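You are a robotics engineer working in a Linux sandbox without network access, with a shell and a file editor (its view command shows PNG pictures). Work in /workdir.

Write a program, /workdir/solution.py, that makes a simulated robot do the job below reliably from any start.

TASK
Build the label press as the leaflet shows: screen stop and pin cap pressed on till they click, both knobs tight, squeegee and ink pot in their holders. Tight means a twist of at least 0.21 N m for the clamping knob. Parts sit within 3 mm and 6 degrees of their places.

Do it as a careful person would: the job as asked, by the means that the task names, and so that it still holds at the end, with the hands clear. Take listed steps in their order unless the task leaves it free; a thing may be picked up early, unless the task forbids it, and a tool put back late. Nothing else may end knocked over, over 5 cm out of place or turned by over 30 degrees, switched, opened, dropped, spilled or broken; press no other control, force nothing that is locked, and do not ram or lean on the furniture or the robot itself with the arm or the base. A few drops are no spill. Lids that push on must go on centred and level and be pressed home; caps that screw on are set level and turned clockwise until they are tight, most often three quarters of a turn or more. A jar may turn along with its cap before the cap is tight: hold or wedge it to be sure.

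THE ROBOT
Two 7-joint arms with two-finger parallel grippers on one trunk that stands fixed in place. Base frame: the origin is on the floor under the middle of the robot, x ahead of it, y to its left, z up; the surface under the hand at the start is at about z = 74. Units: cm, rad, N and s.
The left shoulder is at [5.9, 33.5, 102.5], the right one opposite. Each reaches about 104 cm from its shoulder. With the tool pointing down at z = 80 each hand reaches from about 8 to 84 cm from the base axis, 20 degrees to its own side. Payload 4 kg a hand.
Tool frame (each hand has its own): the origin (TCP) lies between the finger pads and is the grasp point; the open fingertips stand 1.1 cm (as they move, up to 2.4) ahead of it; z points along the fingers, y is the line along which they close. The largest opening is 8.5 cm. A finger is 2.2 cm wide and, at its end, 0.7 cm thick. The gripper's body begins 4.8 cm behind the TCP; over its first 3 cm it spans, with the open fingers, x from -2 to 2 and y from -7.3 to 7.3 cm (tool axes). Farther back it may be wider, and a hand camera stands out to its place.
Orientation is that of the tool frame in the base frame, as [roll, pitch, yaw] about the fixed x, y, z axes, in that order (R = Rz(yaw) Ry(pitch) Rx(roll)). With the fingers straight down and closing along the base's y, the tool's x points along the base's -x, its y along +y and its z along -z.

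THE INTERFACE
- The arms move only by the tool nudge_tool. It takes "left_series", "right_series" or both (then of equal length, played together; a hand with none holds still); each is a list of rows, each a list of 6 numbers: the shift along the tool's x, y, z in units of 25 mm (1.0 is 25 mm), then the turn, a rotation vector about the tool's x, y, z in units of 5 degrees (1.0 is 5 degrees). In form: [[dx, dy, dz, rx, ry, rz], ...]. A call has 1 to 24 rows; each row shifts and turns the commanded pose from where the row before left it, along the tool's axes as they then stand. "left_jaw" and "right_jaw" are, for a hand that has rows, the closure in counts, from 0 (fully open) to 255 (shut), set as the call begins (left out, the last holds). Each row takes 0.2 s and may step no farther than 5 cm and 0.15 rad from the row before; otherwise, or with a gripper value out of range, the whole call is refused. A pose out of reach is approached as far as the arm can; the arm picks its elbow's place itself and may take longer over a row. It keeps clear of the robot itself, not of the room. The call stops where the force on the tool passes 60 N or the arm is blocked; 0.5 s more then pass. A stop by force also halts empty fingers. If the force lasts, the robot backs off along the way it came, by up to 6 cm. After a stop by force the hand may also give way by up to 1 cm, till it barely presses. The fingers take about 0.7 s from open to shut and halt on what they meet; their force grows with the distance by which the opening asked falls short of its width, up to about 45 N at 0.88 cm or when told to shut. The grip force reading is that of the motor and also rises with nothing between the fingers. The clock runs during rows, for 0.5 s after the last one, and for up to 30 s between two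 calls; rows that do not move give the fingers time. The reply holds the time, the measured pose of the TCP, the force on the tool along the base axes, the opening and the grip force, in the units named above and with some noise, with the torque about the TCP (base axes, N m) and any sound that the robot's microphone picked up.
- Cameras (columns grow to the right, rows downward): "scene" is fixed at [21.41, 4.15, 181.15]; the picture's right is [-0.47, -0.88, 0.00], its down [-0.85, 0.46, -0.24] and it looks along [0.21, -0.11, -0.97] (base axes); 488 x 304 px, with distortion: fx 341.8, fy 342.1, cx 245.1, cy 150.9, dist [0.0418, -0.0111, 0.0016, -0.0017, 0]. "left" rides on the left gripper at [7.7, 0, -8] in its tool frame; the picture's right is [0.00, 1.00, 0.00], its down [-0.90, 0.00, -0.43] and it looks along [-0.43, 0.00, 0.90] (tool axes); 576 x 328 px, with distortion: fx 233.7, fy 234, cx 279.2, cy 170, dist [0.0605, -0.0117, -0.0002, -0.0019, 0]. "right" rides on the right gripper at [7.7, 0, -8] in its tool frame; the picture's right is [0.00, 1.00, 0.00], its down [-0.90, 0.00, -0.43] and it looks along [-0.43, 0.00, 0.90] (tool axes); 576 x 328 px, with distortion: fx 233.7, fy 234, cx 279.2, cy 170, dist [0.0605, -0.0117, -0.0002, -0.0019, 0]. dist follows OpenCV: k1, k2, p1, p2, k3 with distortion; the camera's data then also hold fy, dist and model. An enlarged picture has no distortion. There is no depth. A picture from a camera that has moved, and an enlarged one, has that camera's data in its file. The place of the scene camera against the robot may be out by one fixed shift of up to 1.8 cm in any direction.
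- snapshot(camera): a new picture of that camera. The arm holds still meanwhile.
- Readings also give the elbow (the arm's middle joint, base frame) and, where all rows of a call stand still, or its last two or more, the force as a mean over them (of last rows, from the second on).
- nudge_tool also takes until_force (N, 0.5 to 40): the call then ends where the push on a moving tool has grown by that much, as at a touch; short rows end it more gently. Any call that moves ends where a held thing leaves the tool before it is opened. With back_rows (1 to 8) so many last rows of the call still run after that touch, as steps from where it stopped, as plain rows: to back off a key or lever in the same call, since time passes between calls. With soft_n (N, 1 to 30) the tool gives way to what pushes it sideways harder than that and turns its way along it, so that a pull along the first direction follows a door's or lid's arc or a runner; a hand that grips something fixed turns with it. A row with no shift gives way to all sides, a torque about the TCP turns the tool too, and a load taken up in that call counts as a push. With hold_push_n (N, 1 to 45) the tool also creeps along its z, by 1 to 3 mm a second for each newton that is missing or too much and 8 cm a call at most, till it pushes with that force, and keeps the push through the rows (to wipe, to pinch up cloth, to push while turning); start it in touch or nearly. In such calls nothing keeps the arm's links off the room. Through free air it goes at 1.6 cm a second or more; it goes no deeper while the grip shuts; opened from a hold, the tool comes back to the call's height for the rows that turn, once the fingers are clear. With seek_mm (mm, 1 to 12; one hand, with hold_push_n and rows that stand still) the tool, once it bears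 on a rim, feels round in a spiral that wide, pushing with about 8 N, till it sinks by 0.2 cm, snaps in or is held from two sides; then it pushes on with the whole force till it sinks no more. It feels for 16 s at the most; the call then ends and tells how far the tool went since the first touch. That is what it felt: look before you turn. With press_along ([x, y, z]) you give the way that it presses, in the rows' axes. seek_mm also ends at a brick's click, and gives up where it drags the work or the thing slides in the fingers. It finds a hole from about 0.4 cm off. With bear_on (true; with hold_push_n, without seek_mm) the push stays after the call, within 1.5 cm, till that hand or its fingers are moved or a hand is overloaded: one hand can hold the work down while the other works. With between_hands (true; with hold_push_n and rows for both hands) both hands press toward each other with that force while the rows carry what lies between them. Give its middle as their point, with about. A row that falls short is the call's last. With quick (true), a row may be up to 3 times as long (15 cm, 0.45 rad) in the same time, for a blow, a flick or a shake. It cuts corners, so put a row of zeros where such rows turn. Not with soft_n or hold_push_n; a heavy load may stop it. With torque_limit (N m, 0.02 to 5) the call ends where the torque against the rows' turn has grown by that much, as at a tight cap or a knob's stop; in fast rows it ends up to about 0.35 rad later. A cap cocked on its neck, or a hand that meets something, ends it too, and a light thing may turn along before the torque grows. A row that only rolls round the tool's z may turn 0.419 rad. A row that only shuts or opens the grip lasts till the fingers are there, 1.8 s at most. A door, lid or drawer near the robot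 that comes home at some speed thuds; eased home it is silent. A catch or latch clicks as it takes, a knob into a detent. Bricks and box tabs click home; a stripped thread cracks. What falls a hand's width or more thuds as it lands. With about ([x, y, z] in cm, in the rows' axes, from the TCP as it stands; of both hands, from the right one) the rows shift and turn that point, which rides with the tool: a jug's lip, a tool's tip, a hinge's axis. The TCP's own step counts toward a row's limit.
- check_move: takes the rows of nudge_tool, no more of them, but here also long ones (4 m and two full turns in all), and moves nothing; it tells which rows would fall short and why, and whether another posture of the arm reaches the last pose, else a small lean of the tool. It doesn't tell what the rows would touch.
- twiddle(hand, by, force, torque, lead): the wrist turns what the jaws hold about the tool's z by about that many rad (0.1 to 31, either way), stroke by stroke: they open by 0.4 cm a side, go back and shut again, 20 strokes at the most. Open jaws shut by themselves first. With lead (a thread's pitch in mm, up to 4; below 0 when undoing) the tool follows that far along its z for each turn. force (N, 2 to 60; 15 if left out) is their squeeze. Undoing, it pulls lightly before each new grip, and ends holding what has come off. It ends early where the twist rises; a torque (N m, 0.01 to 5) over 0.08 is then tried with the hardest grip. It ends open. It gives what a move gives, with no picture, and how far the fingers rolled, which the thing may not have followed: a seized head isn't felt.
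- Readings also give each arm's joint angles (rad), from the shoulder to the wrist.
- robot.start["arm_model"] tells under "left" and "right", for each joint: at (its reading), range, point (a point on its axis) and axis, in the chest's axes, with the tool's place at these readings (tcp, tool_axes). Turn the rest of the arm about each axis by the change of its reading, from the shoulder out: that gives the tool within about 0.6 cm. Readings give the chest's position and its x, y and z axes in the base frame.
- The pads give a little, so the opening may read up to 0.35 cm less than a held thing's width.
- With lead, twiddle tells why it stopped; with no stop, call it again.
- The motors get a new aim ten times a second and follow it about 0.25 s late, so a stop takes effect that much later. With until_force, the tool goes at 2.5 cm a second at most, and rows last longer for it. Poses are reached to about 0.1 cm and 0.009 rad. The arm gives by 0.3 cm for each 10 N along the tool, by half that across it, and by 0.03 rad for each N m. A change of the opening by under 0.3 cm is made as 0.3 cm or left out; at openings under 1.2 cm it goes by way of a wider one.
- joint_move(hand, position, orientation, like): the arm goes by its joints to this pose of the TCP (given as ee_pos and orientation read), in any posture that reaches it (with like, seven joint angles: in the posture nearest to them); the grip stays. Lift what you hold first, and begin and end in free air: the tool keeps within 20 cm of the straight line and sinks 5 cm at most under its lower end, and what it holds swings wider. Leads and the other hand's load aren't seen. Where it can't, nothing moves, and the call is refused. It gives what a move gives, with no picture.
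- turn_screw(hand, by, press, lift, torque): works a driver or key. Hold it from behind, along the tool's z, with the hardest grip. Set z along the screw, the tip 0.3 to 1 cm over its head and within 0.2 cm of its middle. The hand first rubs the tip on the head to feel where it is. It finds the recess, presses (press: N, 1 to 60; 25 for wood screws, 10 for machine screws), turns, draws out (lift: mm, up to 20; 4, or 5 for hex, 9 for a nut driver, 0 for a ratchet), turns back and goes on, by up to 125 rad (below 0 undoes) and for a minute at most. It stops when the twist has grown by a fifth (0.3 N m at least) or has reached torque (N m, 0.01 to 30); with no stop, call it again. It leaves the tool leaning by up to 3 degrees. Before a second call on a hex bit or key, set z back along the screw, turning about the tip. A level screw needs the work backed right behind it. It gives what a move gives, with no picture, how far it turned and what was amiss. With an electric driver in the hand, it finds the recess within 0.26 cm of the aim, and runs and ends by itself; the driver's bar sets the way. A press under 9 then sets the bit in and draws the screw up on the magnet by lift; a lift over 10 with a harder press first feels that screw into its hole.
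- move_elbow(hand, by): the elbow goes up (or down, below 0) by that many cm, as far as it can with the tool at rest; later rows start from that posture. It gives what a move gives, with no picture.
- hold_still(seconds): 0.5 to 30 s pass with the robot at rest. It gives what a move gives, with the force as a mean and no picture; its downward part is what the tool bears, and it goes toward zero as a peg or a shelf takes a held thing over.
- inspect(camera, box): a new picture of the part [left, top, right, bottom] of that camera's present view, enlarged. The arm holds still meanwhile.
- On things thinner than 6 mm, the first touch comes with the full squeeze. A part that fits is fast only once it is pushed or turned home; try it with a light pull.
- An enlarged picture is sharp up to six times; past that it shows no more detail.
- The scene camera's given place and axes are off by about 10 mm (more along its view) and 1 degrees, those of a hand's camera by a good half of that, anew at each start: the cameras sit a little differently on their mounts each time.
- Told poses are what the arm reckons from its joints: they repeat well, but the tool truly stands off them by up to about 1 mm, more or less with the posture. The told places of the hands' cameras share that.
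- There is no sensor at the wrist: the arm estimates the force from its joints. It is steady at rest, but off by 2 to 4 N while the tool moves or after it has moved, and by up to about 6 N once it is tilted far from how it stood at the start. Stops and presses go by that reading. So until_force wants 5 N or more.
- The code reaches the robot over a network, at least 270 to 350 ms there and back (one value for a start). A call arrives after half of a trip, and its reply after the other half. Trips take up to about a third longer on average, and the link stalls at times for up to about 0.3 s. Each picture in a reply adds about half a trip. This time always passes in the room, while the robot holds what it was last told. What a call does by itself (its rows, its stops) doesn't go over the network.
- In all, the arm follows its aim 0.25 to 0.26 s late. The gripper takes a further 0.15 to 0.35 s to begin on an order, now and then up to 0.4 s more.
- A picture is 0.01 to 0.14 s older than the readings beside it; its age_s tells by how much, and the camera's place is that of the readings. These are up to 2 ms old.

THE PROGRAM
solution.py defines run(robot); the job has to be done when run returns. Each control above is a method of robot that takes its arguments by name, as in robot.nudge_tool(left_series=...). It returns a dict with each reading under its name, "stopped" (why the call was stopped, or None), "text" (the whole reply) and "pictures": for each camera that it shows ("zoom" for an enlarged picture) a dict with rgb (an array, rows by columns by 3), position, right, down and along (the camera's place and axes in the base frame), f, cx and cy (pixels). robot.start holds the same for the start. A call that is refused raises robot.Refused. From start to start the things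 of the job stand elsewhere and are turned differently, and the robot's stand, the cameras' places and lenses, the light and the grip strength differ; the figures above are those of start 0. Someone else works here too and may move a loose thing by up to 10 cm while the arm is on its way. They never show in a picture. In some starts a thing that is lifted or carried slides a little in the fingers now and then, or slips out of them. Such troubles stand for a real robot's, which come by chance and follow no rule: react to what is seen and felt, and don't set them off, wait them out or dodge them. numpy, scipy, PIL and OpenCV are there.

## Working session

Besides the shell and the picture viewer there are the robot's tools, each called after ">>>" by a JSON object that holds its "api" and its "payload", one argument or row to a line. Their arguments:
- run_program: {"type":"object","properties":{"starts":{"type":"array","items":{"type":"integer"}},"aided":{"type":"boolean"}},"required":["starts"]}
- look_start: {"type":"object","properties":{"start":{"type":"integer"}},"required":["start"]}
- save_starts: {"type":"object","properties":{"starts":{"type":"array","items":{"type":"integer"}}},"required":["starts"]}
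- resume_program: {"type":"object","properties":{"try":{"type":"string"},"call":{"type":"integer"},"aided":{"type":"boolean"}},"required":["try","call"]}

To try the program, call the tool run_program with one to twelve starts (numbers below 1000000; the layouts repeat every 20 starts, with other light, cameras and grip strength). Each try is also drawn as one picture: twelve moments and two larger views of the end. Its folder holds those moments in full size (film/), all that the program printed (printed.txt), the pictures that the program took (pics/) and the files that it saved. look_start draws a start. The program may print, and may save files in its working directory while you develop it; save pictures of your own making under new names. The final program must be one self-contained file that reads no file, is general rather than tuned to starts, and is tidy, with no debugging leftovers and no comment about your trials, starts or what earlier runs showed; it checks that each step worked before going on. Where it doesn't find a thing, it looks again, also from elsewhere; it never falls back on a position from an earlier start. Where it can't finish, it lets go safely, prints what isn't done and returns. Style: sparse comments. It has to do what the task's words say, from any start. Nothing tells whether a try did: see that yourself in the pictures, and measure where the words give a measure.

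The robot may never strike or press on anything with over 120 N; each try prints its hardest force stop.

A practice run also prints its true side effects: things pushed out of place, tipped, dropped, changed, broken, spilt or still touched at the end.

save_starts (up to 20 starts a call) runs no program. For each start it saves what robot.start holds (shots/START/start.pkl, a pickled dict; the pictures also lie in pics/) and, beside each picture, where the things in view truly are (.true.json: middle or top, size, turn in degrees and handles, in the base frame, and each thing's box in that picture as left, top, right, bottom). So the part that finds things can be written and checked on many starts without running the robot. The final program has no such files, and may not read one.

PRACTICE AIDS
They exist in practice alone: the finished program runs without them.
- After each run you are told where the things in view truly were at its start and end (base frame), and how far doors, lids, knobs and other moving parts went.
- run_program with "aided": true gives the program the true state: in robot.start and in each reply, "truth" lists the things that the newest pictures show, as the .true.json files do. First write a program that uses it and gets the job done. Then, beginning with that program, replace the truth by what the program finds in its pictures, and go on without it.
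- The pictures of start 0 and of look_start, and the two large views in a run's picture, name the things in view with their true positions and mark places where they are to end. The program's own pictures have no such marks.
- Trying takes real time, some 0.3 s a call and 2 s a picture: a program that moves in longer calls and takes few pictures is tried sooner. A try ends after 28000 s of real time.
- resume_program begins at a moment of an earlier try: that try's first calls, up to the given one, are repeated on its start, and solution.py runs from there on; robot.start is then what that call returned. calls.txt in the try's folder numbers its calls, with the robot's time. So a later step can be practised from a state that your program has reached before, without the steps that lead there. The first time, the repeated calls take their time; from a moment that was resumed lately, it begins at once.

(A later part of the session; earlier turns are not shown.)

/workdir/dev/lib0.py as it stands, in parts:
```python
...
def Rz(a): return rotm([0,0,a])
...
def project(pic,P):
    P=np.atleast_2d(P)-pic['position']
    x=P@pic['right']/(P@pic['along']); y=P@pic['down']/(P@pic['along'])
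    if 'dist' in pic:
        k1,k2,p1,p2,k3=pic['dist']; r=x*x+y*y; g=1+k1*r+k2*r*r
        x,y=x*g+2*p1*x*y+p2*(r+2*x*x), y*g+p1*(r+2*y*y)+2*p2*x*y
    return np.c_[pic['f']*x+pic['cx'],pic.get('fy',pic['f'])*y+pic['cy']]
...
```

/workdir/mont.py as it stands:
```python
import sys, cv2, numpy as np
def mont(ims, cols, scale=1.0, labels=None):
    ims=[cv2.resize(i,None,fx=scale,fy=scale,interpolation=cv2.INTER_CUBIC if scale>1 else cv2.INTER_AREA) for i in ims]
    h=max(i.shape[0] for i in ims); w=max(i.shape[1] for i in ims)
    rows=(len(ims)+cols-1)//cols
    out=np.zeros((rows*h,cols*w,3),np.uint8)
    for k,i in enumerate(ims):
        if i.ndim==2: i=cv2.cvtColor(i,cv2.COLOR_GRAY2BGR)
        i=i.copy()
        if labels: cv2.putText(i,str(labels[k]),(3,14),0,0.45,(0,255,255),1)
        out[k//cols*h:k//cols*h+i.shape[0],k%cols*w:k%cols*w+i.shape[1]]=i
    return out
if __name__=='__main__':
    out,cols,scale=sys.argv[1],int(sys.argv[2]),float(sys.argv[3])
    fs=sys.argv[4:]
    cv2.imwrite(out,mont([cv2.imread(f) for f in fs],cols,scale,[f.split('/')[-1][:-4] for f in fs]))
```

>>> {"api": "run_program", "payload": {
  "starts": [0]
}}

```text
start 0: the program ran to its end; ended at 739 s after 285 calls; force stops 0; side effects: none; picture: runs/004_start0/film.png
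truly, at the start (base frame, cm): press base middle [50.4, -18.0, 77.3], turned -96.0 degrees; platen post middle [39.2, -1.1, 76.0], turned -30.0 degrees; label platen middle [45.2, 11.7, 75.0], turned -50.0 degrees; hinge block middle [69.6, -2.4, 77.7], turned 156.0 degrees; hinge block middle [59.1, -2.1, 77.7], turned 116.0 degrees; press head middle [65.3, -43.9, 75.7], turned 162.0 degrees; hinge pin middle [66.4, 13.3, 76.4], turned 0.0 degrees; printing screen middle [47.0, -48.9, 74.7], turned 84.0 degrees; clamp bar middle [44.3, 34.5, 74.5], turned 97.0 degrees; squeegee middle [48.7, 22.8, 74.9], turned -97.0 degrees; white ink pot middle [61.5, 31.0, 76.0], turned -6.0 degrees; pin cap middle [68.9, -23.2, 75.0], turned 97.0 degrees; screen stop middle [56.8, 9.4, 74.9], turned -2.0 degrees; clamping knob middle [40.8, -36.2, 75.1], turned -54.0 degrees; clamping knob middle [76.4, -33.0, 75.1], turned 169.0 degrees; leaflet middle [85.3, -3.2, 87.3], turned -96.0 degrees
truly, at the end (base frame, cm): press base middle [50.4, -18.0, 77.3], turned -96.0 degrees; platen post middle [39.2, -1.1, 76.0], turned -30.0 degrees; label platen middle [45.2, 11.7, 75.0], turned -50.0 degrees; hinge block middle [69.6, -2.4, 77.7], turned 156.0 degrees; hinge block middle [59.1, -2.1, 77.7], turned 116.0 degrees; press head middle [65.3, -43.9, 75.7], turned 162.0 degrees; hinge pin middle [66.4, 13.3, 76.4], turned 0.0 degrees; printing screen middle [47.0, -48.9, 74.7], turned 84.0 degrees; clamp bar middle [44.3, 34.5, 74.5], turned 97.0 degrees; squeegee middle [48.7, 22.8, 74.9], turned -97.0 degrees; white ink pot middle [61.5, 31.0, 76.0], turned -6.0 degrees; pin cap middle [68.9, -23.2, 75.0], turned 97.0 degrees; screen stop middle [56.8, 9.4, 74.9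], turned -2.0 degrees; clamping knob middle [40.8, -36.2, 75.1], turned -54.0 degrees; clamping knob middle [76.4, -33.0, 75.1], turned 169.0 degrees; leaflet middle [85.3, -3.2, 87.3], turned -96.0 degrees
0.14 -0.15  0.02] F [-0.8, 0.0, -2.0] op 8.51 None []
unreachable left [60.31450997  9.4        89.37137436] -0.07064597876479883
move left [58.46 22.73 92.  ] err [ 0.01 -0.01  0.07] [-0.11  0.04  0.  ] F [-1.6, 1.1, -1.9] op 8.51 None []
jm 671.1 [0.69 0.47 0.   2.03 0.74 0.41 1.8 ] [-0.13 -0.1  -0.16 -0.06 -0.09  0.16  0.13] [ 0.05 -0.01  0.01] None
move left [47.97  9.4  86.89] err [-0.08 -0.01 -0.01] [-0.19  0.08  0.01] F [0.2, 1.5, -1.0] op 8.51 None []
move left [47.89  9.39 92.  ] err [0.03 0.01 0.06] [ 0.   -0.06 -0.  ] F [-0.3, 1.7, -2.5] op 8.51 None []
jm 685.0 [ 0.06  0.62 -0.    1.71 -0.6   0.8  -1.38] [-0.05 -0.08 -0.05 -0.06  0.1   0.11 -0.11] [-0.04 -0.    0.01] None
move left [55.27 18.09 86.89] err [-0.05  0.01 -0.03] [ 0.09 -0.07  0.13] F [-0.6, 0.2, -2.3] op 8.51 None []
move left [55.22 18.1  92.  ] err [ 0.07 -0.03  0.09] [ 0.13 -0.08  0.05] F [-1.1, -1.2, -1.3] op 8.51 None []
jm 696.4 [ 0.8   0.92 -0.    1.07  0.39  1.36  1.  ] [-0.01 -0.06 -0.01 -0.05  0.    0.1   0.04] [-0.03  0.01 -0.02] None
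move left [53.78  1.11 86.89] err [-0.05  0.01 -0.01] [-0.01  0.03  0.12] F [-1.7, 1.4, -1.9] op 8.51 None []
move left [53.73  1.12 92.  ] err [0.03 0.04 0.03] [-0.11  0.04  0.06] F [-1.2, -0.3, -1.4] op 8.51 None []
jm 705.0 [ 0.49  1.13 -0.    0.53 -0.21  1.87  2.63] [-0.02 -0.02 -0.04 -0.04  0.03  0.06 -0.02] [-0.04 -0.03  0.04] None
move left [54.01  1.   89.47] err [ 0.01  0.   -0.06] [ 0.03  0.27 -0.11] F [0.1, 0.2, -3.2] op 8.51 None []
move left [54.02  1.   92.  ] err [0.   0.01 0.1 ] [-0.11 -0.17  0.05] F [-0.9, -0.9, -3.0] op 8.51 None []
jm 712.6 [ 0.96  0.49 -0.    1.97  0.72  0.54  1.58] [-0.05 -0.1  -0.06 -0.05 -0.09  0.13  0.13] [-0.02  0.   -0.02] None
move left [41.67  1.   86.99] err [-0.03  0.    0.03] [ 0.29 -0.04  0.22] F [-2.1, 0.2, -1.7] op 8.51 None []
move left [41.64  1.   92.  ] err [ 0.04 -0.01  0.04] [-0.1  -0.06 -0.05] F [-0.1, 1.2, -2.0] op 8.51 None []
jm 726.1 [ 0.27  0.54  0.    1.88 -0.68  0.65 -1.48] [ 0.04 -0.09  0.07 -0.05  0.06  0.13 -0.08] [ 0.    0.01 -0.03] None
move left [48.97  9.69 86.99] err [-0.04 -0.    0.01] [-0.08 -0.1  -0.04] F [-0.8, -1.3, -3.0] op 8.51 None []
move left [48.93  9.69 92.  ] err [-0.03 -0.02 -0.03] [ 0.13 -0.08  0.05] F [-0.4, 0.2, -3.5] op 8.51 None []
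jm 737.4 [0.96 0.99 0.   0.93 0.35 1.49 0.89] [-0.01 -0.06 -0.02 -0.05  0.01  0.1   0.03] [-0.02 -0.02  0.01] None
move left [47.48 -7.29 86.99] err [ 0.01  0.05 -0.02] [0.01 0.08 0.03] F [-1.9, 1.3, -2.1] op 8.51 None []
```

```bash
cd /workdir; ls runs; cut -c1-900 runs/004_start0/printed.txt | head -30; grep -c . runs/004_start0/printed.txt; grep -E "unreach|refus|stopped" runs/004_start0/printed.txt | cut -c1-250
```

```text
002_start0
003_start0
004_start0
move left [ 40  45 110] err [-0.06  0.01  0.04] [-0.18 -0.23 -0.  ] F [1.7, -0.2, -0.8] op 8.51 None []
{'stopped': None, 'text': 'right hand would fall short: row 1, 2 (row 1: joint 6, 7 at its end (1 is at the shoulder); short by 0.1 cm and 0.541 rad; no clear posture reaches the last pose from here; it does with the tool turned by [0.209, -0.157, 0.0] rad about the base axes)', 'right hand would fall short': 'row 1, 2 (row 1: joint 6, 7 at its end (1 is at the shoulder); short by 0.1 cm and 0.541 rad; no clear posture reaches the last pose from here; it does with the tool turned by [0.209, -0.157, 0.0] rad about the base axes)', 'pictures': {}}
{'stopped': None, 'text': 'every row is in reach', 'every row is in reach': '', 'pictures': {}}
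jm 6.2 [ 0.25  0.87 -0.    0.83 -0.11  1.87  2.89] [-0.03 -0.01 -0.05  0.02  0.04 -0.01 -0.01] [-0.02  0.05  0.03] None
move right [ 53.91 -18.    97.47] err [-0.03  0.02  0.02] [-0.19 -0.08  0.11] F [-0.1, -2.1, 0.5] op 8.51 None []
jm 12.4 [ 0.48  0.18 -0.    2.    0.11  0.82  2.59] [-0.08 -0.01 -0.07  0.01  0.02 -0.01 -0.01] [-0.02  0.03  0.05] None
move right [ 40.39 -18.    95.42] err [0.01 0.   0.03] [ 0.03 -0.2  -0.09] F [0.2, -1.0, 0.1] op 8.51 None []
jm 29.2 [ 0.16  0.3  -0.    1.79 -0.07  1.   -2.21] [ 0.   -0.01  0.02  0.01 -0.01 -0.    0.03] [ 0.04 -0.03  0.02] None
move right [ 46.3  -25.1   96.22] err [ 0.03 -0.03  0.01] [-0.03 -0.02  0.31] F [-0.5, -1.4, 1.3] op 8.51 None []
jm 35.3 [-0.08  0.51 -0.    1.56 -0.27  1.16 -1.2 ] [-0.02 -0.   -0.01  0.    0.   -0.    0.01] [0.03 0.01 0.03] None
move right [ 52.44 -29.58  94.47] err [0.02 0.01 0.04] [ 0.14 -0.07 -0.01] F [-1.6, 0.9, -1.4] op 8.51 None []
jm 45.1 [ 0.55  0.52 -0.    1.44  0.08  1.21  1.17] [-0.03 -0.01 -0.03  0.02  0.01 -0.01 -0.  ] [0.03 0.02 0.04] None
move right [48.98 -9.93 96.22] err [0.03 0.01 0.03] [ 0.3   0.03 -0.07] F [1.3, -2.2, 0.0] op 8.51 None []
jm 50.2 [-0.03  0.42 -0.    1.66 -0.5   1.12  1.83] [-0.02 -0.   -0.01  0.    0.01  0.    0.01] [0.   0.05 0.05] None
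move right [ 50.4  -21.51  97.47] err [0.   0.07 0.03] [-0.08  0.08  0.22] F [-0.6, 0.2, -0.4] op 8.51 None []
jm 61.8 [ 0.58  0.19 -0.    2.    0.49  0.67 -1.1 ] [ 0.03 -0.01  0.05  0.01 -0.02 -0.01  0.04] [ 0.03  0.01 -0.  ] None
move right [ 46.94 -17.39  97.47] err [ 0.03  0.   -0.  ] [-0.15  0.22  0.23] F [0.8, -1.9, 2.6] op 8.51 None []
unreachable right [ 36.12320632 -18.          92.70531415] -0.20823344286213974
jm 71.8 [ 0.86  0.38 -0.    1.84  0.42  0.96  1.33] [-0.03 -0.01 -0.03  0.01  0.02  0.   -0.02] [0.01 0.03 0.02] None
move right [40.13 -9.38 93.37] err [0.01 0.02 0.02] [-0.21 -0.12 -0.11] F [1.5, -1.1, 0.8] op 8.51 None []
jm 85.1 [ 0.63  0.65 -0.    1.26  0.36  1.5  -2.27] [ 0.01 -0.01  0.04  0.02 -0.02 -0.02  0.02] [-0.02 -0.02  0.02] None
move right [ 50.4  -14.49  97.47] err [-0.01 -0.01  0.03] [ 0.02 -0.02  0.23] F [0.9, -0.4, 1.7] op 8.51 None []
unreachable right [ 68.81450997 -43.9         90.17137436] -1
jm 91.2 [-0.27  0.47 -0.    1.98 -0.38  0.3  -2.53] [ 0.08 -0.08  0.13 -0.05 -0.01  0.15  0.  ] [-0.06  0.01  0.  ] None
move right [ 56.47 -43.9   87.69] err [-0.   -0.05 -0.03] [-0.29  0.08  0.02] F [1.6, -1.0, 2.2] op 8.51 None []
move right [ 56.47 -43.95  92.  ] err [-0.07  0.01  0.05] [0. 0. 0.] F [-0.4, 0.7, 1.9] op 8.51 None []
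jm 99.2 [-0.52  0.96  0.    0.95 -0.41  1.39 -1.12] [-0.01 -0.04  0.   -0.07  0.    0.1  -0.03] [ 0.    0.04 -0.04] None
move right [ 63.77 -52.59  87.69] err [-0.05 -0.02 -0.05] [ 0.16  0.05 -0.29] F [0.9, -1.6, 0.5] op 8.51 None []
move right [ 63.72 -52.61  92.  ] err [0.05 0.04 0.1 ] [-0.11  0.02  0.11] F [-0.4, -0.3, -0.8] op 8.51 None []
jm 110.7 [0.19 0.79 0.   1.32 0.49 1.09 1.31] [-0.01 -0.06  0.   -0.03 -0.02  0.08  0.05] [-0.04  0.04  0.05] None
215
{'stopped': None, 'text': 'right hand would fall short: row 1, 2 (row 1: joint 6, 7 at its end (1 is at the shoulder); short by 0.1 cm and 0.541 rad; no clear posture reaches the last pose from here; it does with the tool turned by [0.209, -0.157, 0.
{'stopped': None, 'text': 'every row is in reach', 'every row is in reach': '', 'pictures': {}}
unreachable right [ 36.12320632 -18.          92.70531415] -0.20823344286213974
unreachable right [ 68.81450997 -43.9         90.17137436] -1
unreachable right [ 31.97336755 -36.2         87.09429097] -0.18750302045825729
unreachable right [ 72.41450997 -23.2         89.47137436] -1
unreachable right [ 63.01450997 -19.          92.47137436] -1
unreachable right [ 31.17336755 -17.          86.99429097] -0.002008489312098405
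unreachable right [ 36.17336755 -26.          86.99429097] -0.04718286319088438
unreachable left [62.61450997 -2.1        92.17137436] -1
unreachable left [ 56.0811139  -10.39432138  89.69429097] -1
unreachable left [69.91450997 13.3        90.47137436] -1
unreachable left [35.47336755 34.5        86.49429097] -0.11955306418108869
unreachable left [65.01450997 31.         90.47137436] -1
unreachable left [60.31450997  9.4        89.37137436] -0.07064597876479883
```

```bash
cd /workdir; d=runs/004_start0; python3 mont.py view/a.png 3 1.1 $d/head?.png $d/screen?.png $d/knob?.png $d/cap?.png;  python3 mont.py view/b.png 3 1.1 $d/rest?.png $d/sock?.png $d/boss?.png $d/ring?.png $d/sqh[01].png; python3 mont.py view/c.png 4 0.9 $d/post[012].png $d/platen?.png $d/block?.png $d/pin?.png $d/bar?.png $d/sq?.png $d/pot[12].png $d/stop?.png $d/fix[012].png
```

```text
(no output)
```

View /workdir/view/a.png

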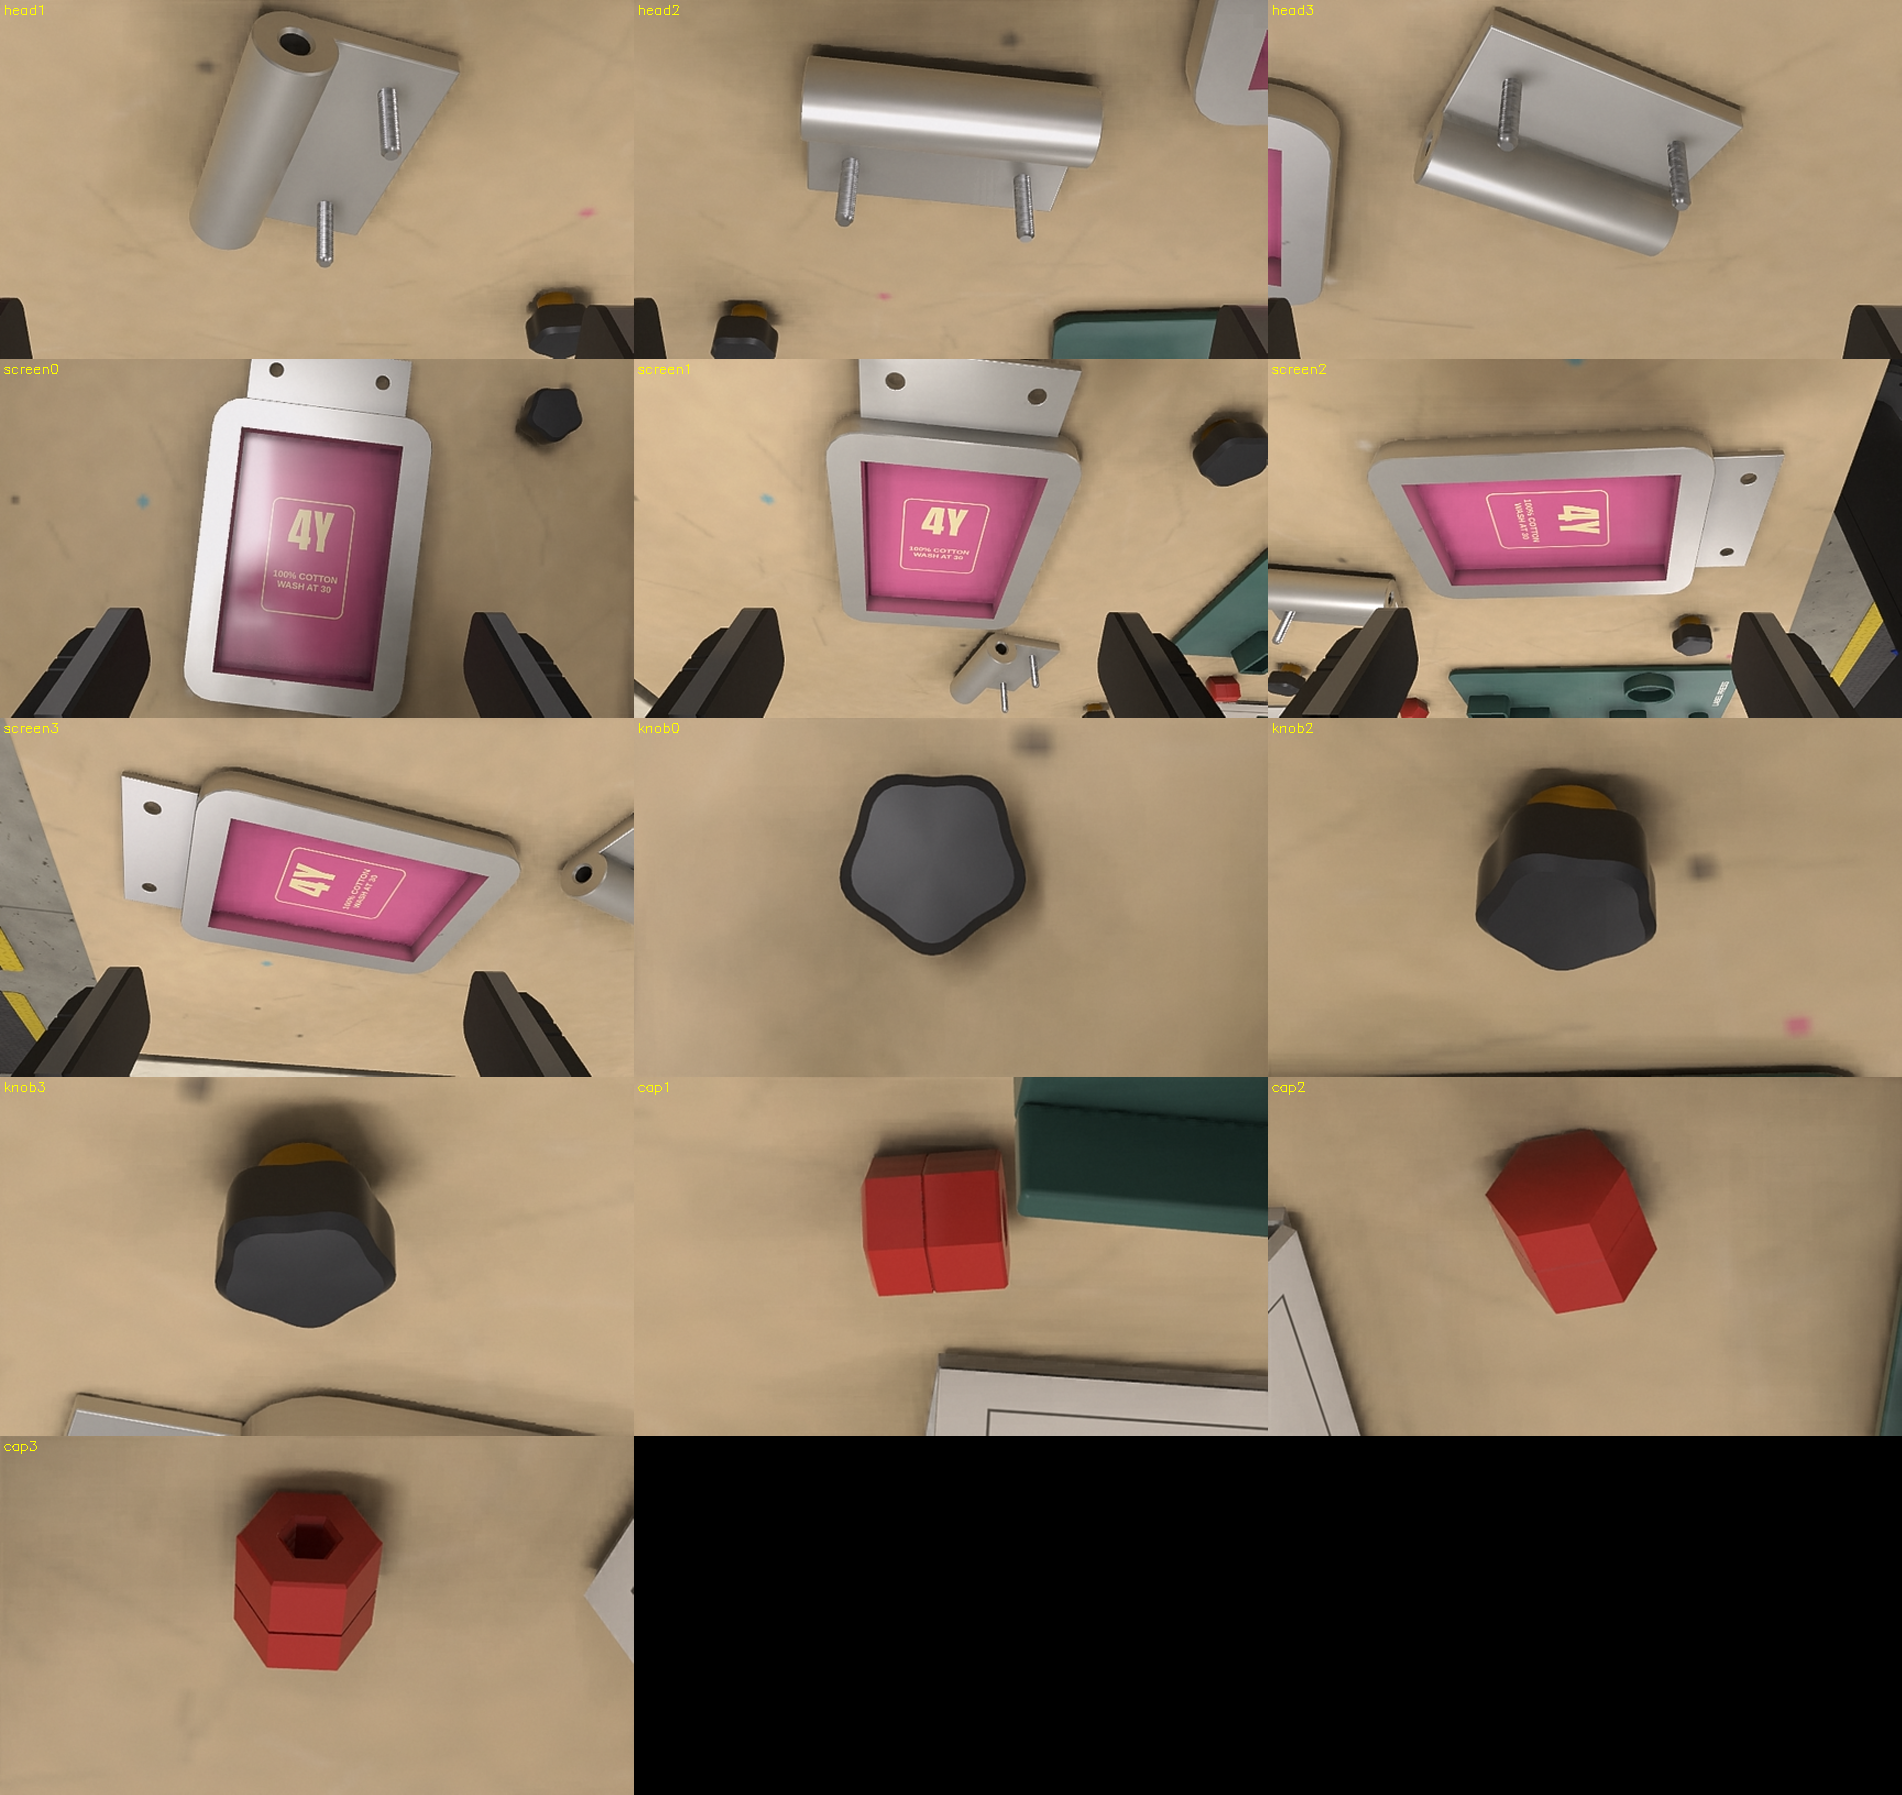

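View /workdir/view/b.png

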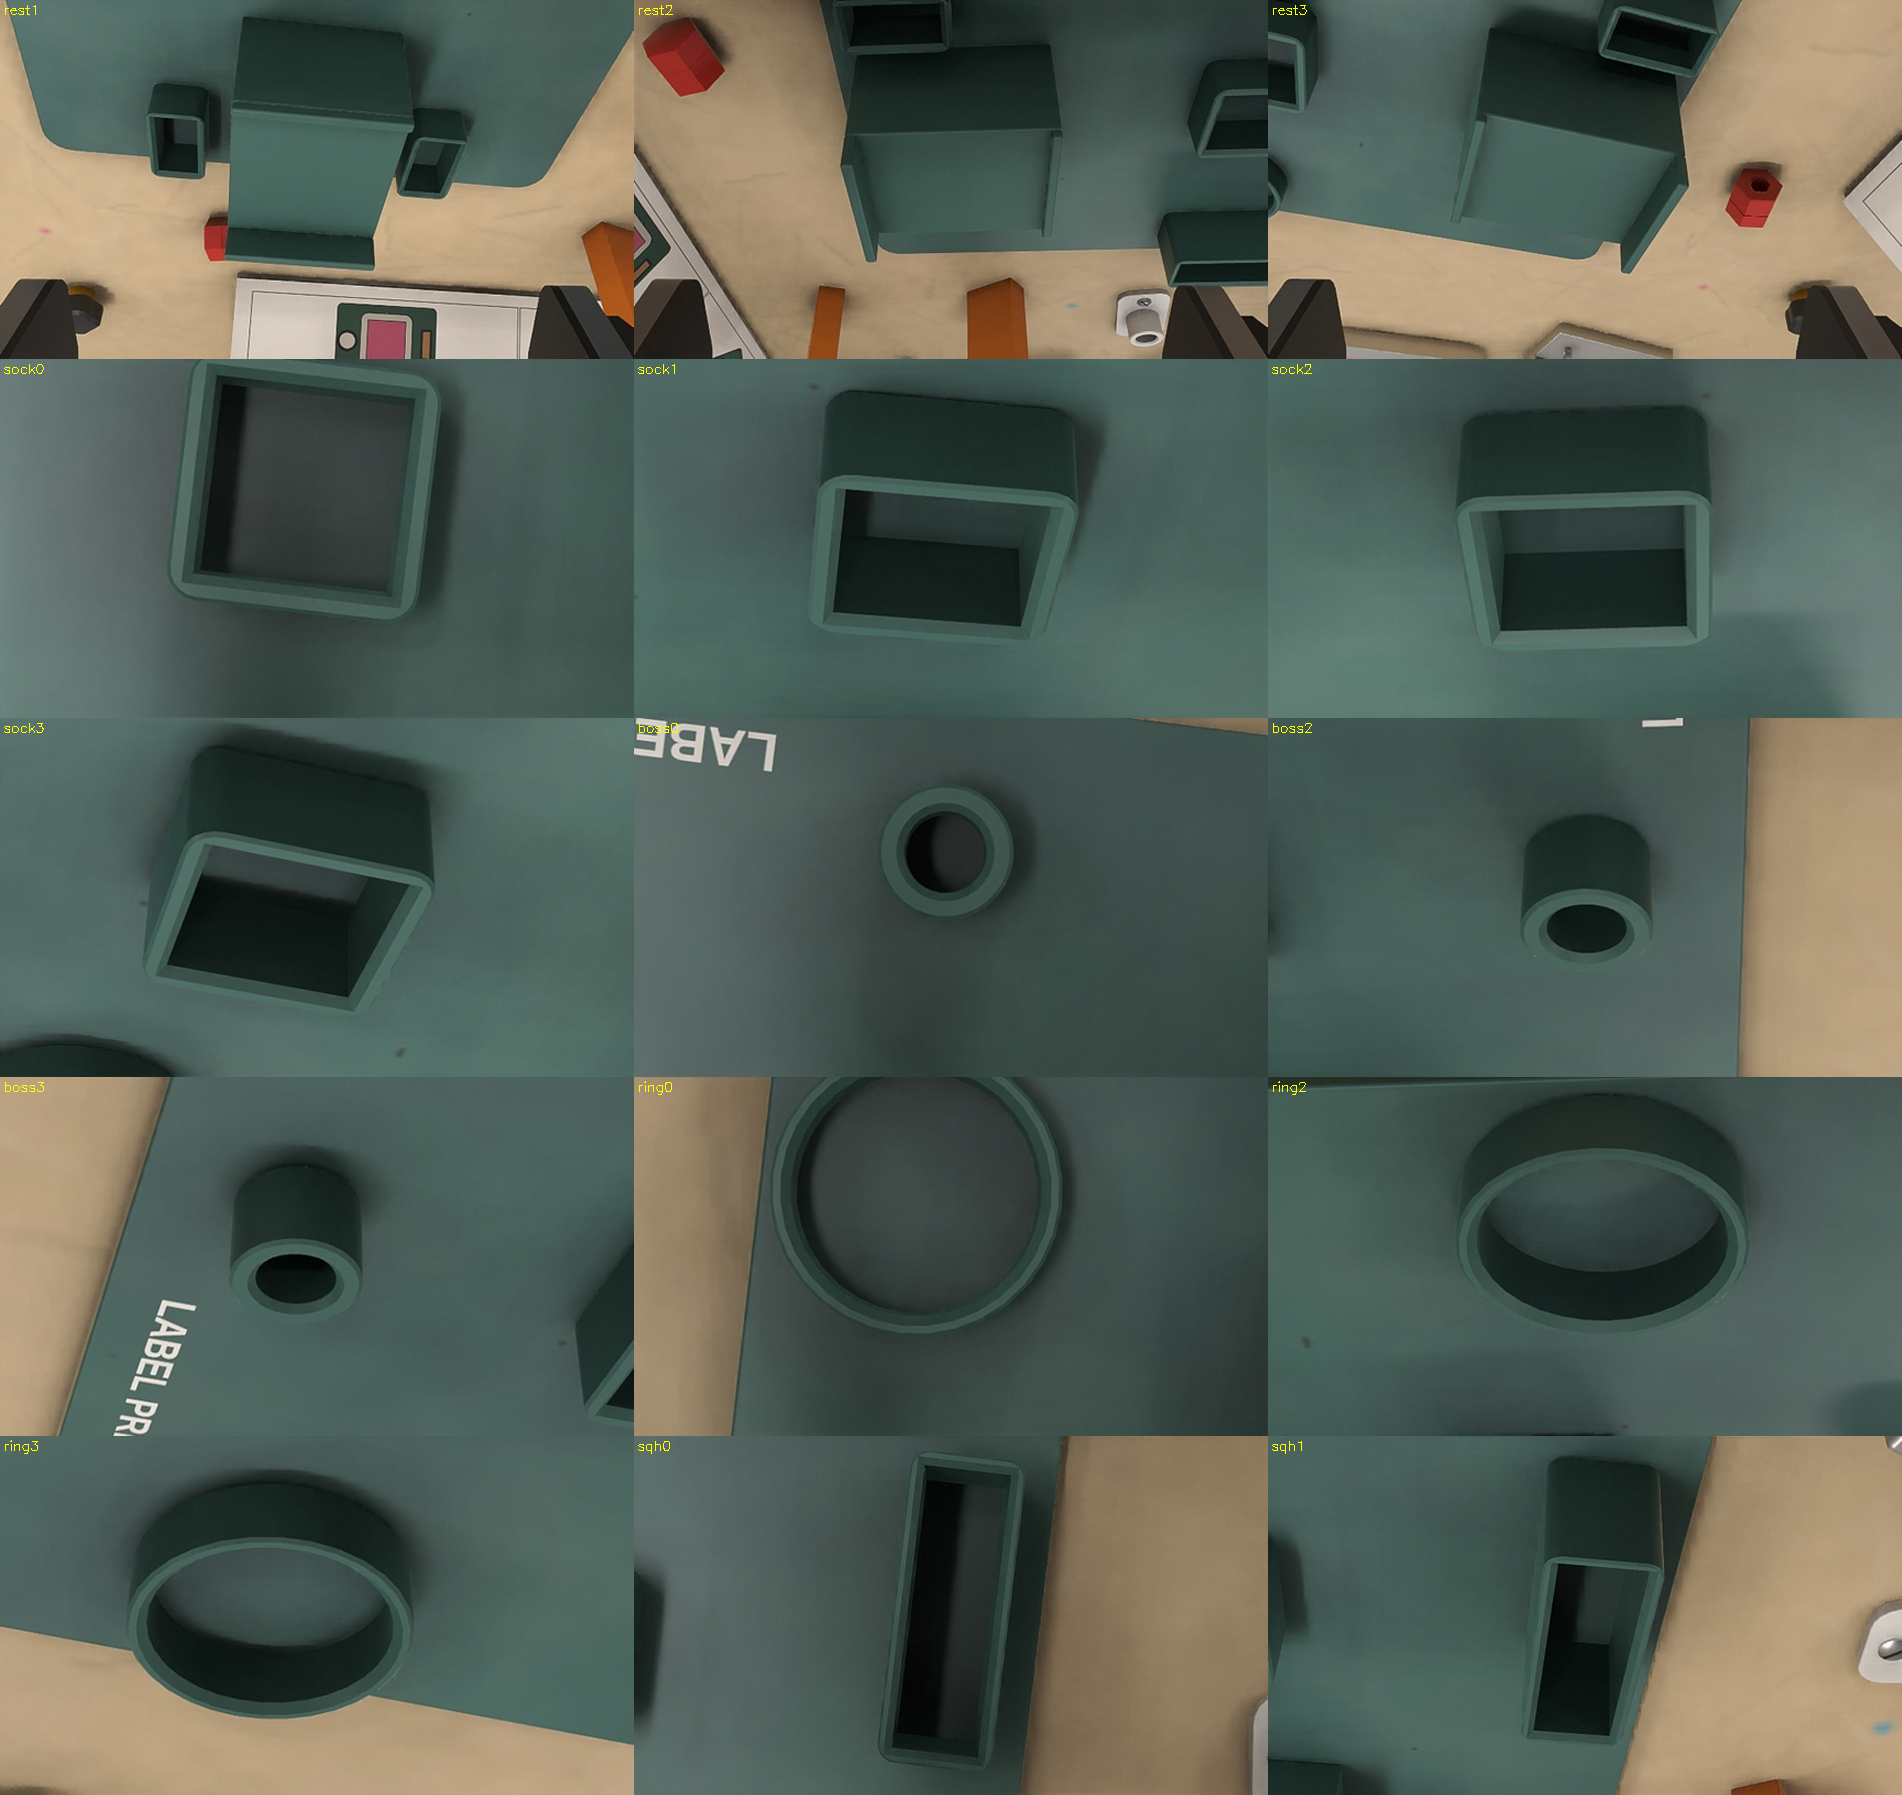

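View /workdir/view/c.png

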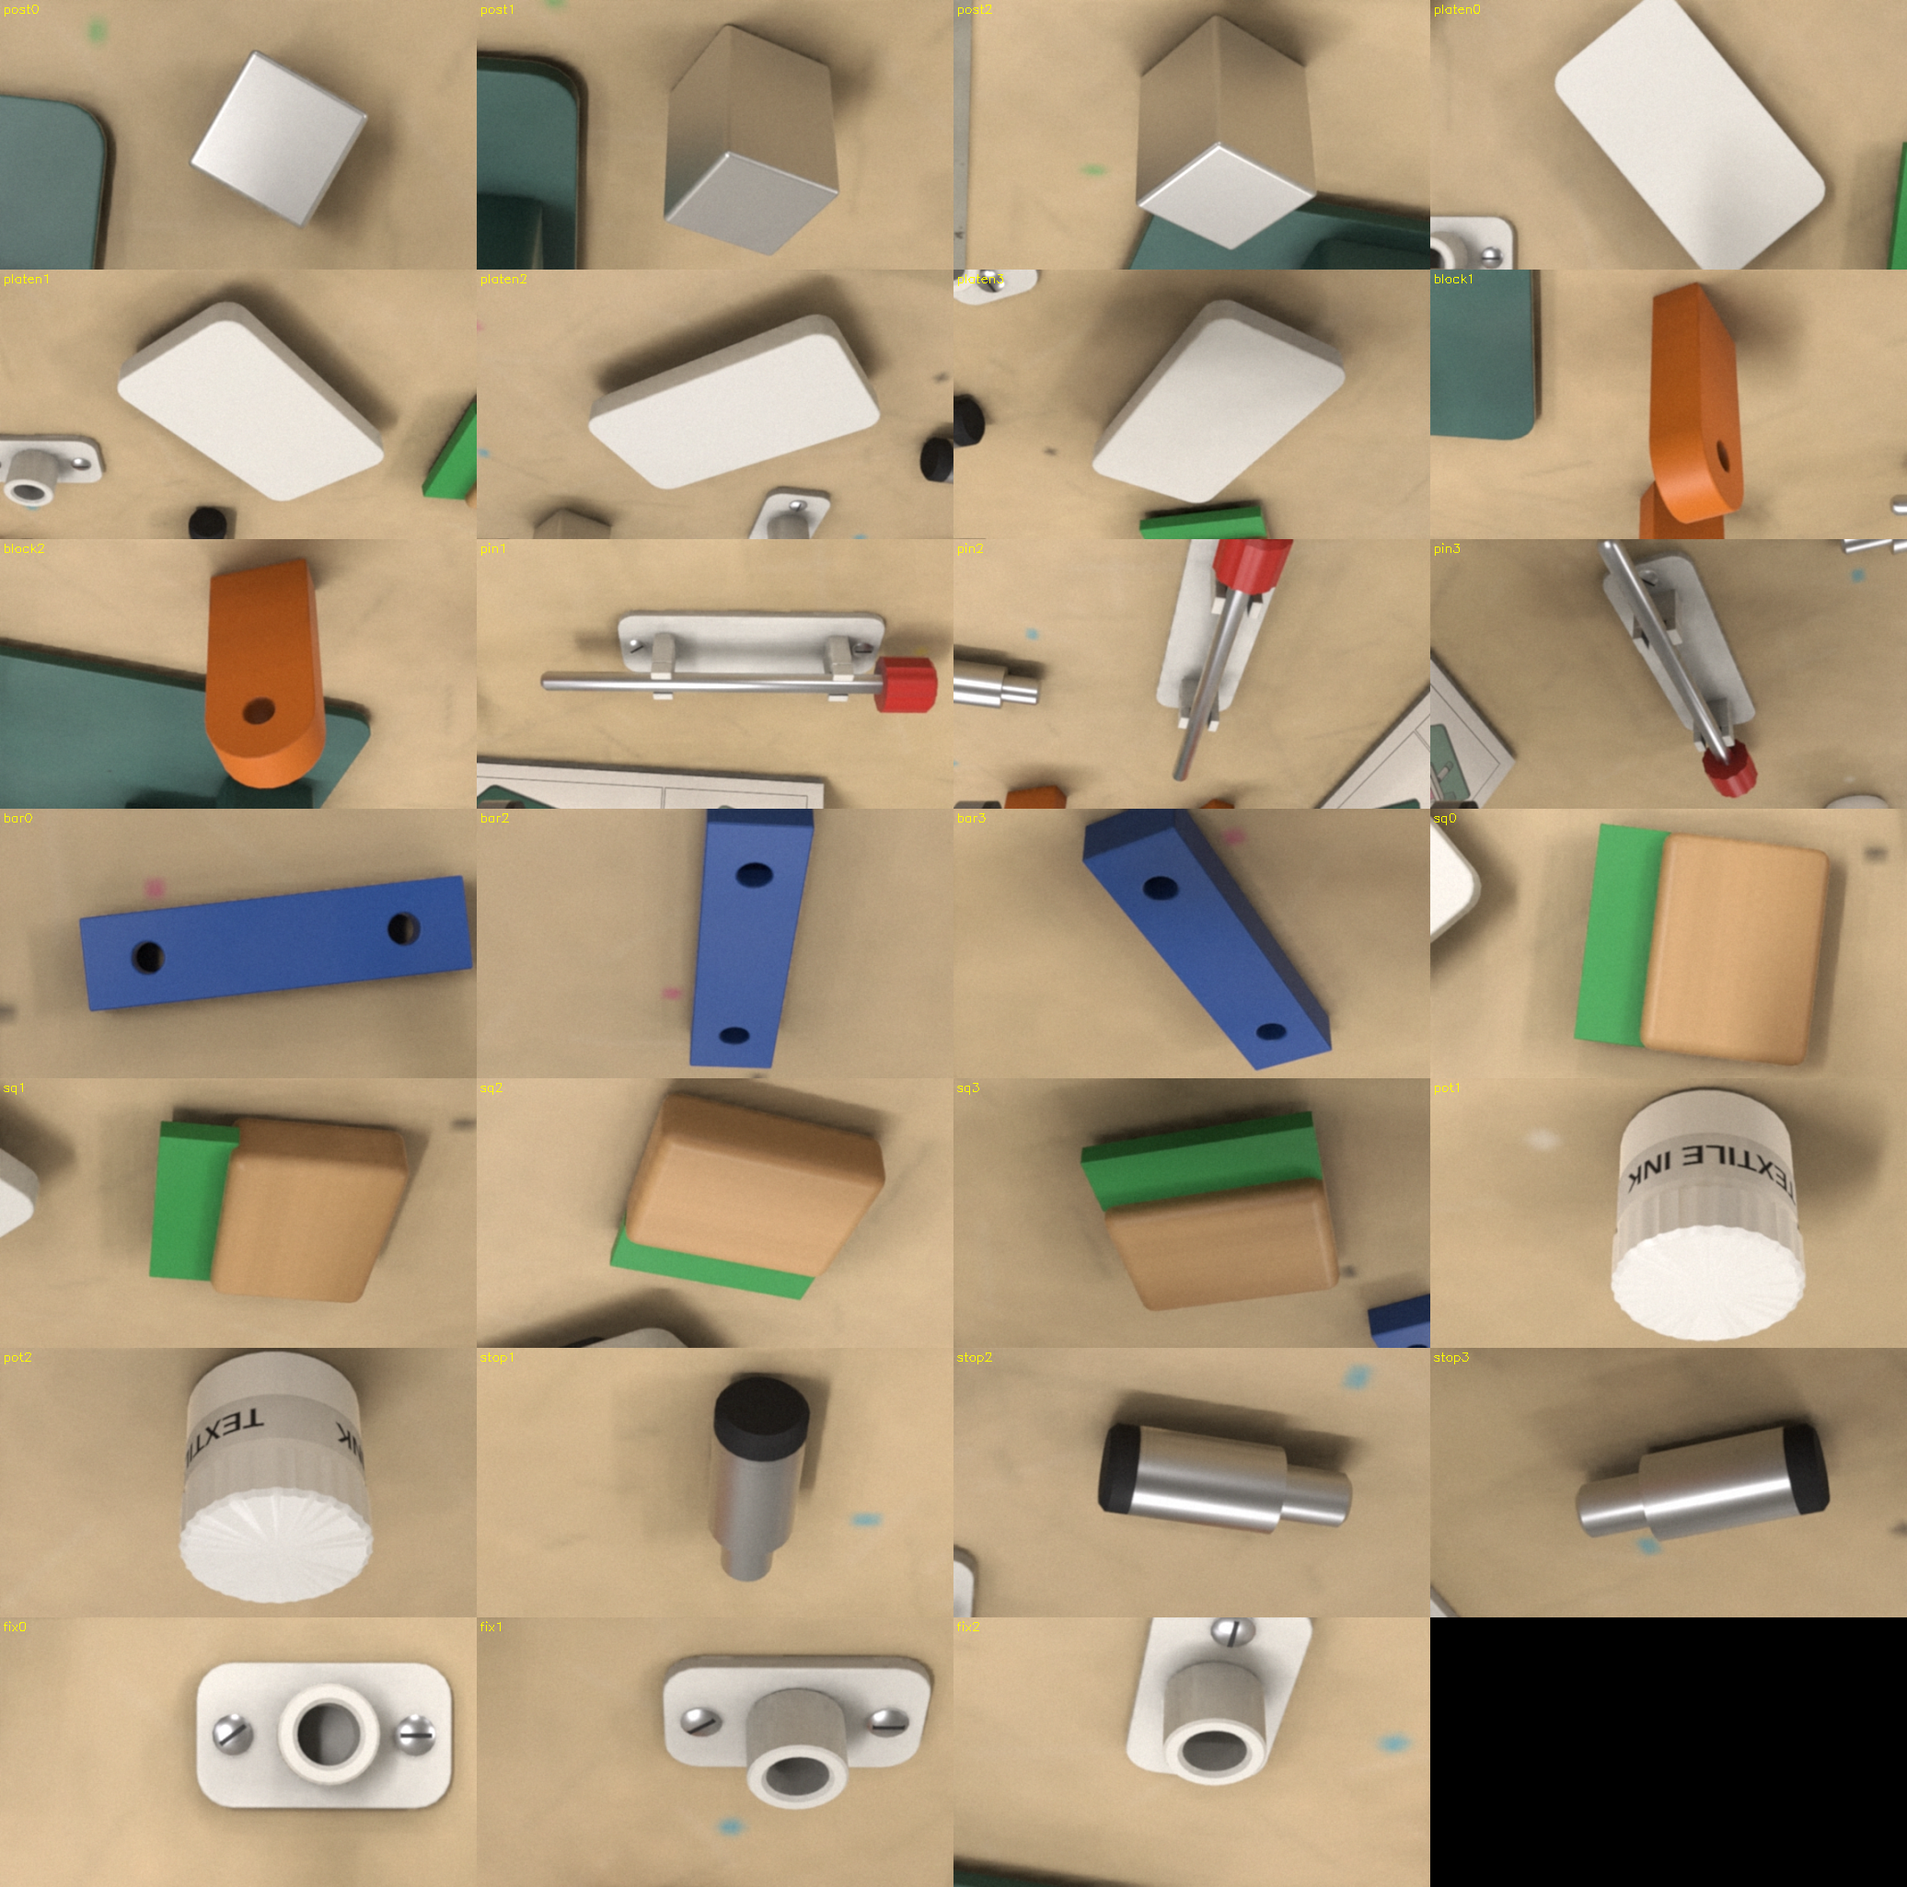

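```bash
cd /workdir; mkdir -p src; cat > src/a_geom.py <<'E'
"""Builds the label press with two arms and their hand cameras. Units: cm, rad, N."""
import itertools
import math

import cv2
import numpy as np
from scipy.spatial import ConvexHull
from scipy.spatial.transform import Rotation

X, Y, Z = np.eye(3)
DOWN = np.diag([-1.0, 1.0, -1.0])
HANDS = ("left", "right")
rad = math.radians


# ---------------------------------------------------------------- geometry

def rot(v):
    return cv2.Rodrigues(np.array(v, float))[0]


def rotvec(R):
    return Rotation.from_matrix(R).as_rotvec()


def unit(v):
    v = np.asarray(v, float)
    return v / np.maximum(np.linalg.norm(v, axis=-1, keepdims=True), 1e-12)


def norm(v):
    return float(np.linalg.norm(v))


def wrap(a):
    return (a + math.pi) % (2 * math.pi) - math.pi


def frame(p=(0, 0, 0), R=None):
    T = np.eye(4)
    T[:3, 3] = p
    if R is not None:
        T[:3, :3] = R
    return T


def spin(v):
    return frame(R=rot(v))


def inv(T):
    return frame(-T[:3, :3].T @ T[:3, 3], T[:3, :3].T)


def apply(T, P):
    return np.asarray(P, float) @ T[:3, :3].T + T[:3, 3]


def shifted(T, d):
    return frame(T[:3, 3] + d, T[:3, :3])


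def nudged(T, d):
    """T shifted by d[:3] and turned by d[3:] about its own origin, in the outer axes."""
    return frame(T[:3, 3] + d[:3], rot(d[3:]) @ T[:3, :3])


def gap(A, B):
    """The six numbers that nudge A onto B."""
    return np.r_[B[:3, 3] - A[:3, 3], rotvec(B[:3, :3] @ A[:3, :3].T)]


def heading(T):
    return math.atan2(T[1, 0], T[0, 0])


def circle(r, n=32, at=(0, 0), phase=0.0):
    a = phase + np.arange(n) * 2 * math.pi / n
    return np.c_[np.cos(a), np.sin(a)] * r + at


def oblong(w, d, r=0.0, at=(0, 0)):
    pts = []
    for k, (sx, sy) in enumerate(((1, 1), (-1, 1), (-1, -1), (1, -1))):
        for a in np.linspace(0, math.pi / 2, 6 if r else 1) + k * math.pi / 2:
            pts.append((sx * (w / 2 - r) + r * math.cos(a), sy * (d / 2 - r) + r * math.sin(a)))
    return np.array(pts) + at


def hull_planes(P):
    eq = ConvexHull(P).equations
    return eq[np.unique(eq.round(4), axis=0, return_index=True)[1]]


class Shape:
    """Convex solids, and points along the edges that a camera can see on them."""

    def __init__(self, pitch=0.25):
        self.pitch, self.solids, self.rows, self.skin = pitch, [], [], []

    def edge(self, a, b, n1, n2, sharp, weight):
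        n = max(1, round(norm(b - a) / self.pitch))
        w = weight * min(1.0, norm(b - a) / self.pitch + 0.2)
        for s in (np.arange(n) + 0.5) / n:
            self.rows.append(np.r_[a + s * (b - a), unit(b - a), n1, n2, sharp, w])

    def prism(self, outline, z0, z1, T=np.eye(4), top=1.0, foot=1.0, side=1.0, solid=True, paint=None, taper=None):
        """The weights say how far each kind of edge is trusted; taper is the outline at the top."""
        upper = outline if taper is None else taper
        lo = apply(T, np.c_[outline, np.full(len(outline), z0)])
        hi = apply(T, np.c_[upper, np.full(len(outline), z1)])
        up = T[:3, 2]
        normals = unit(np.cross(np.roll(lo, -1, 0) - lo, hi - lo))
        for i, n in enumerate(normals):
            j = (i + 1) % len(lo)
            if top:
                self.edge(hi[i], hi[j], n, up, top > 0, abs(top))
            if foot:
                self.edge(lo[i], lo[j], n, -up, foot > 0, abs(foot))
            if side:
                self.edge(lo[i], hi[i], n, normals[i - 1], side > 0 and n @ normals[i - 1] < 0.85, abs(side))
        if solid:
            P = np.r_[lo, hi]
            self.solids.append((hull_planes(P), P, paint))
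        return self

    def rim(self, outline, z, T=np.eye(4), face=1, weight=1.0):
        P = apply(T, np.c_[outline, np.full(len(outline), z)])
        for a, b in zip(P, np.roll(P, -1, 0)):
            self.edge(a, b, face * T[:3, 2], face * T[:3, 2], True, weight)
        return self

    def done(self):
        rows = np.array(self.rows)
        self.P, self.tangent, self.n1, self.n2 = (rows[:, k:k + 3] for k in (0, 3, 6, 9))
        self.sharp, self.weight = rows[:, 12] > 0, rows[:, 13]
        self.corners = np.vstack([s[1] for s in self.solids])
        self.radius = float(np.linalg.norm(self.corners, axis=1).max())
        return self

    def facing(self, eye):
        d = unit(eye - self.P)
        a, b = (d * self.n1).sum(1), (d * self.n2).sum(1)
        return np.flatnonzero(np.where(self.sharp, np.maximum(a, b) > 0.08, (a > 0) != (b > 0)))

    def hides(self, P, eye, margin=-0.04):
        """Which of the points P this shape hides from the eye."""
        hidden = np.zeros(len(P), bool)
        ray = eye - P
        length2 = (ray * ray).sum(1)
        for planes, corners, _ in self.solids:
            mid = corners.mean(0)
            t = np.clip(((mid - P) * ray).sum(1) / length2, 0, 1)
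            reach = np.linalg.norm(corners - mid, axis=1).max() + max(margin, 0)
            near = np.flatnonzero(~hidden & (np.linalg.norm(P + t[:, None] * ray - mid, axis=1) < reach))
            if len(near):
                a = P[near] @ planes[:, :3].T + planes[:, 3] - margin
                b = ray[near] @ planes[:, :3].T
                t = -a / np.where(np.abs(b) < 1e-9, 1e-9, b)
                hidden[near] = np.where(b < 0, t, 0).max(1, initial=0) < np.where(b < 0, 1, t).min(1, initial=1)
        return hidden
E
cat > dev/ortho.py <<'E'
import sys,pickle,numpy as np,cv2
sys.path.insert(0,'/workdir/dev')
from lib0 import project,Rz,rad
def ortho(pic,c,yaw,z,half,px):
    n=int(2*half*px); g=(np.arange(n)-n/2)/px
    u,v=np.meshgrid(g,-g)
    P=np.c_[u.ravel(),v.ravel(),np.zeros(n*n)]@Rz(rad(yaw)).T+[c[0],c[1],z]
    uv=project(pic,P).astype('f4').reshape(n,n,2)
    im=cv2.remap(pic['rgb'],uv[...,0],uv[...,1],cv2.INTER_CUBIC)[:,:,::-1].copy()
    for k in range(-int(half),int(half)+1):
        q=int(n/2+k*px)
        for j in range(-int(half),int(half)+1): cv2.circle(im,(q,int(n/2+j*px)),1 if k%5 or j%5 else 3,(0,255,255),-1)
    return im
if __name__=='__main__':
    a=sys.argv
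    pic=pickle.load(open(a[1],'rb'))
    cv2.imwrite('/workdir/view/a.png',ortho(pic,[float(a[2]),float(a[3])],float(a[4]),float(a[5]),float(a[6]),float(a[7])))
E
python3 dev/ortho.py runs/004_start0/base0.pkl 50.4 -18 -96 76 15 30
```

```text
(no output)
```

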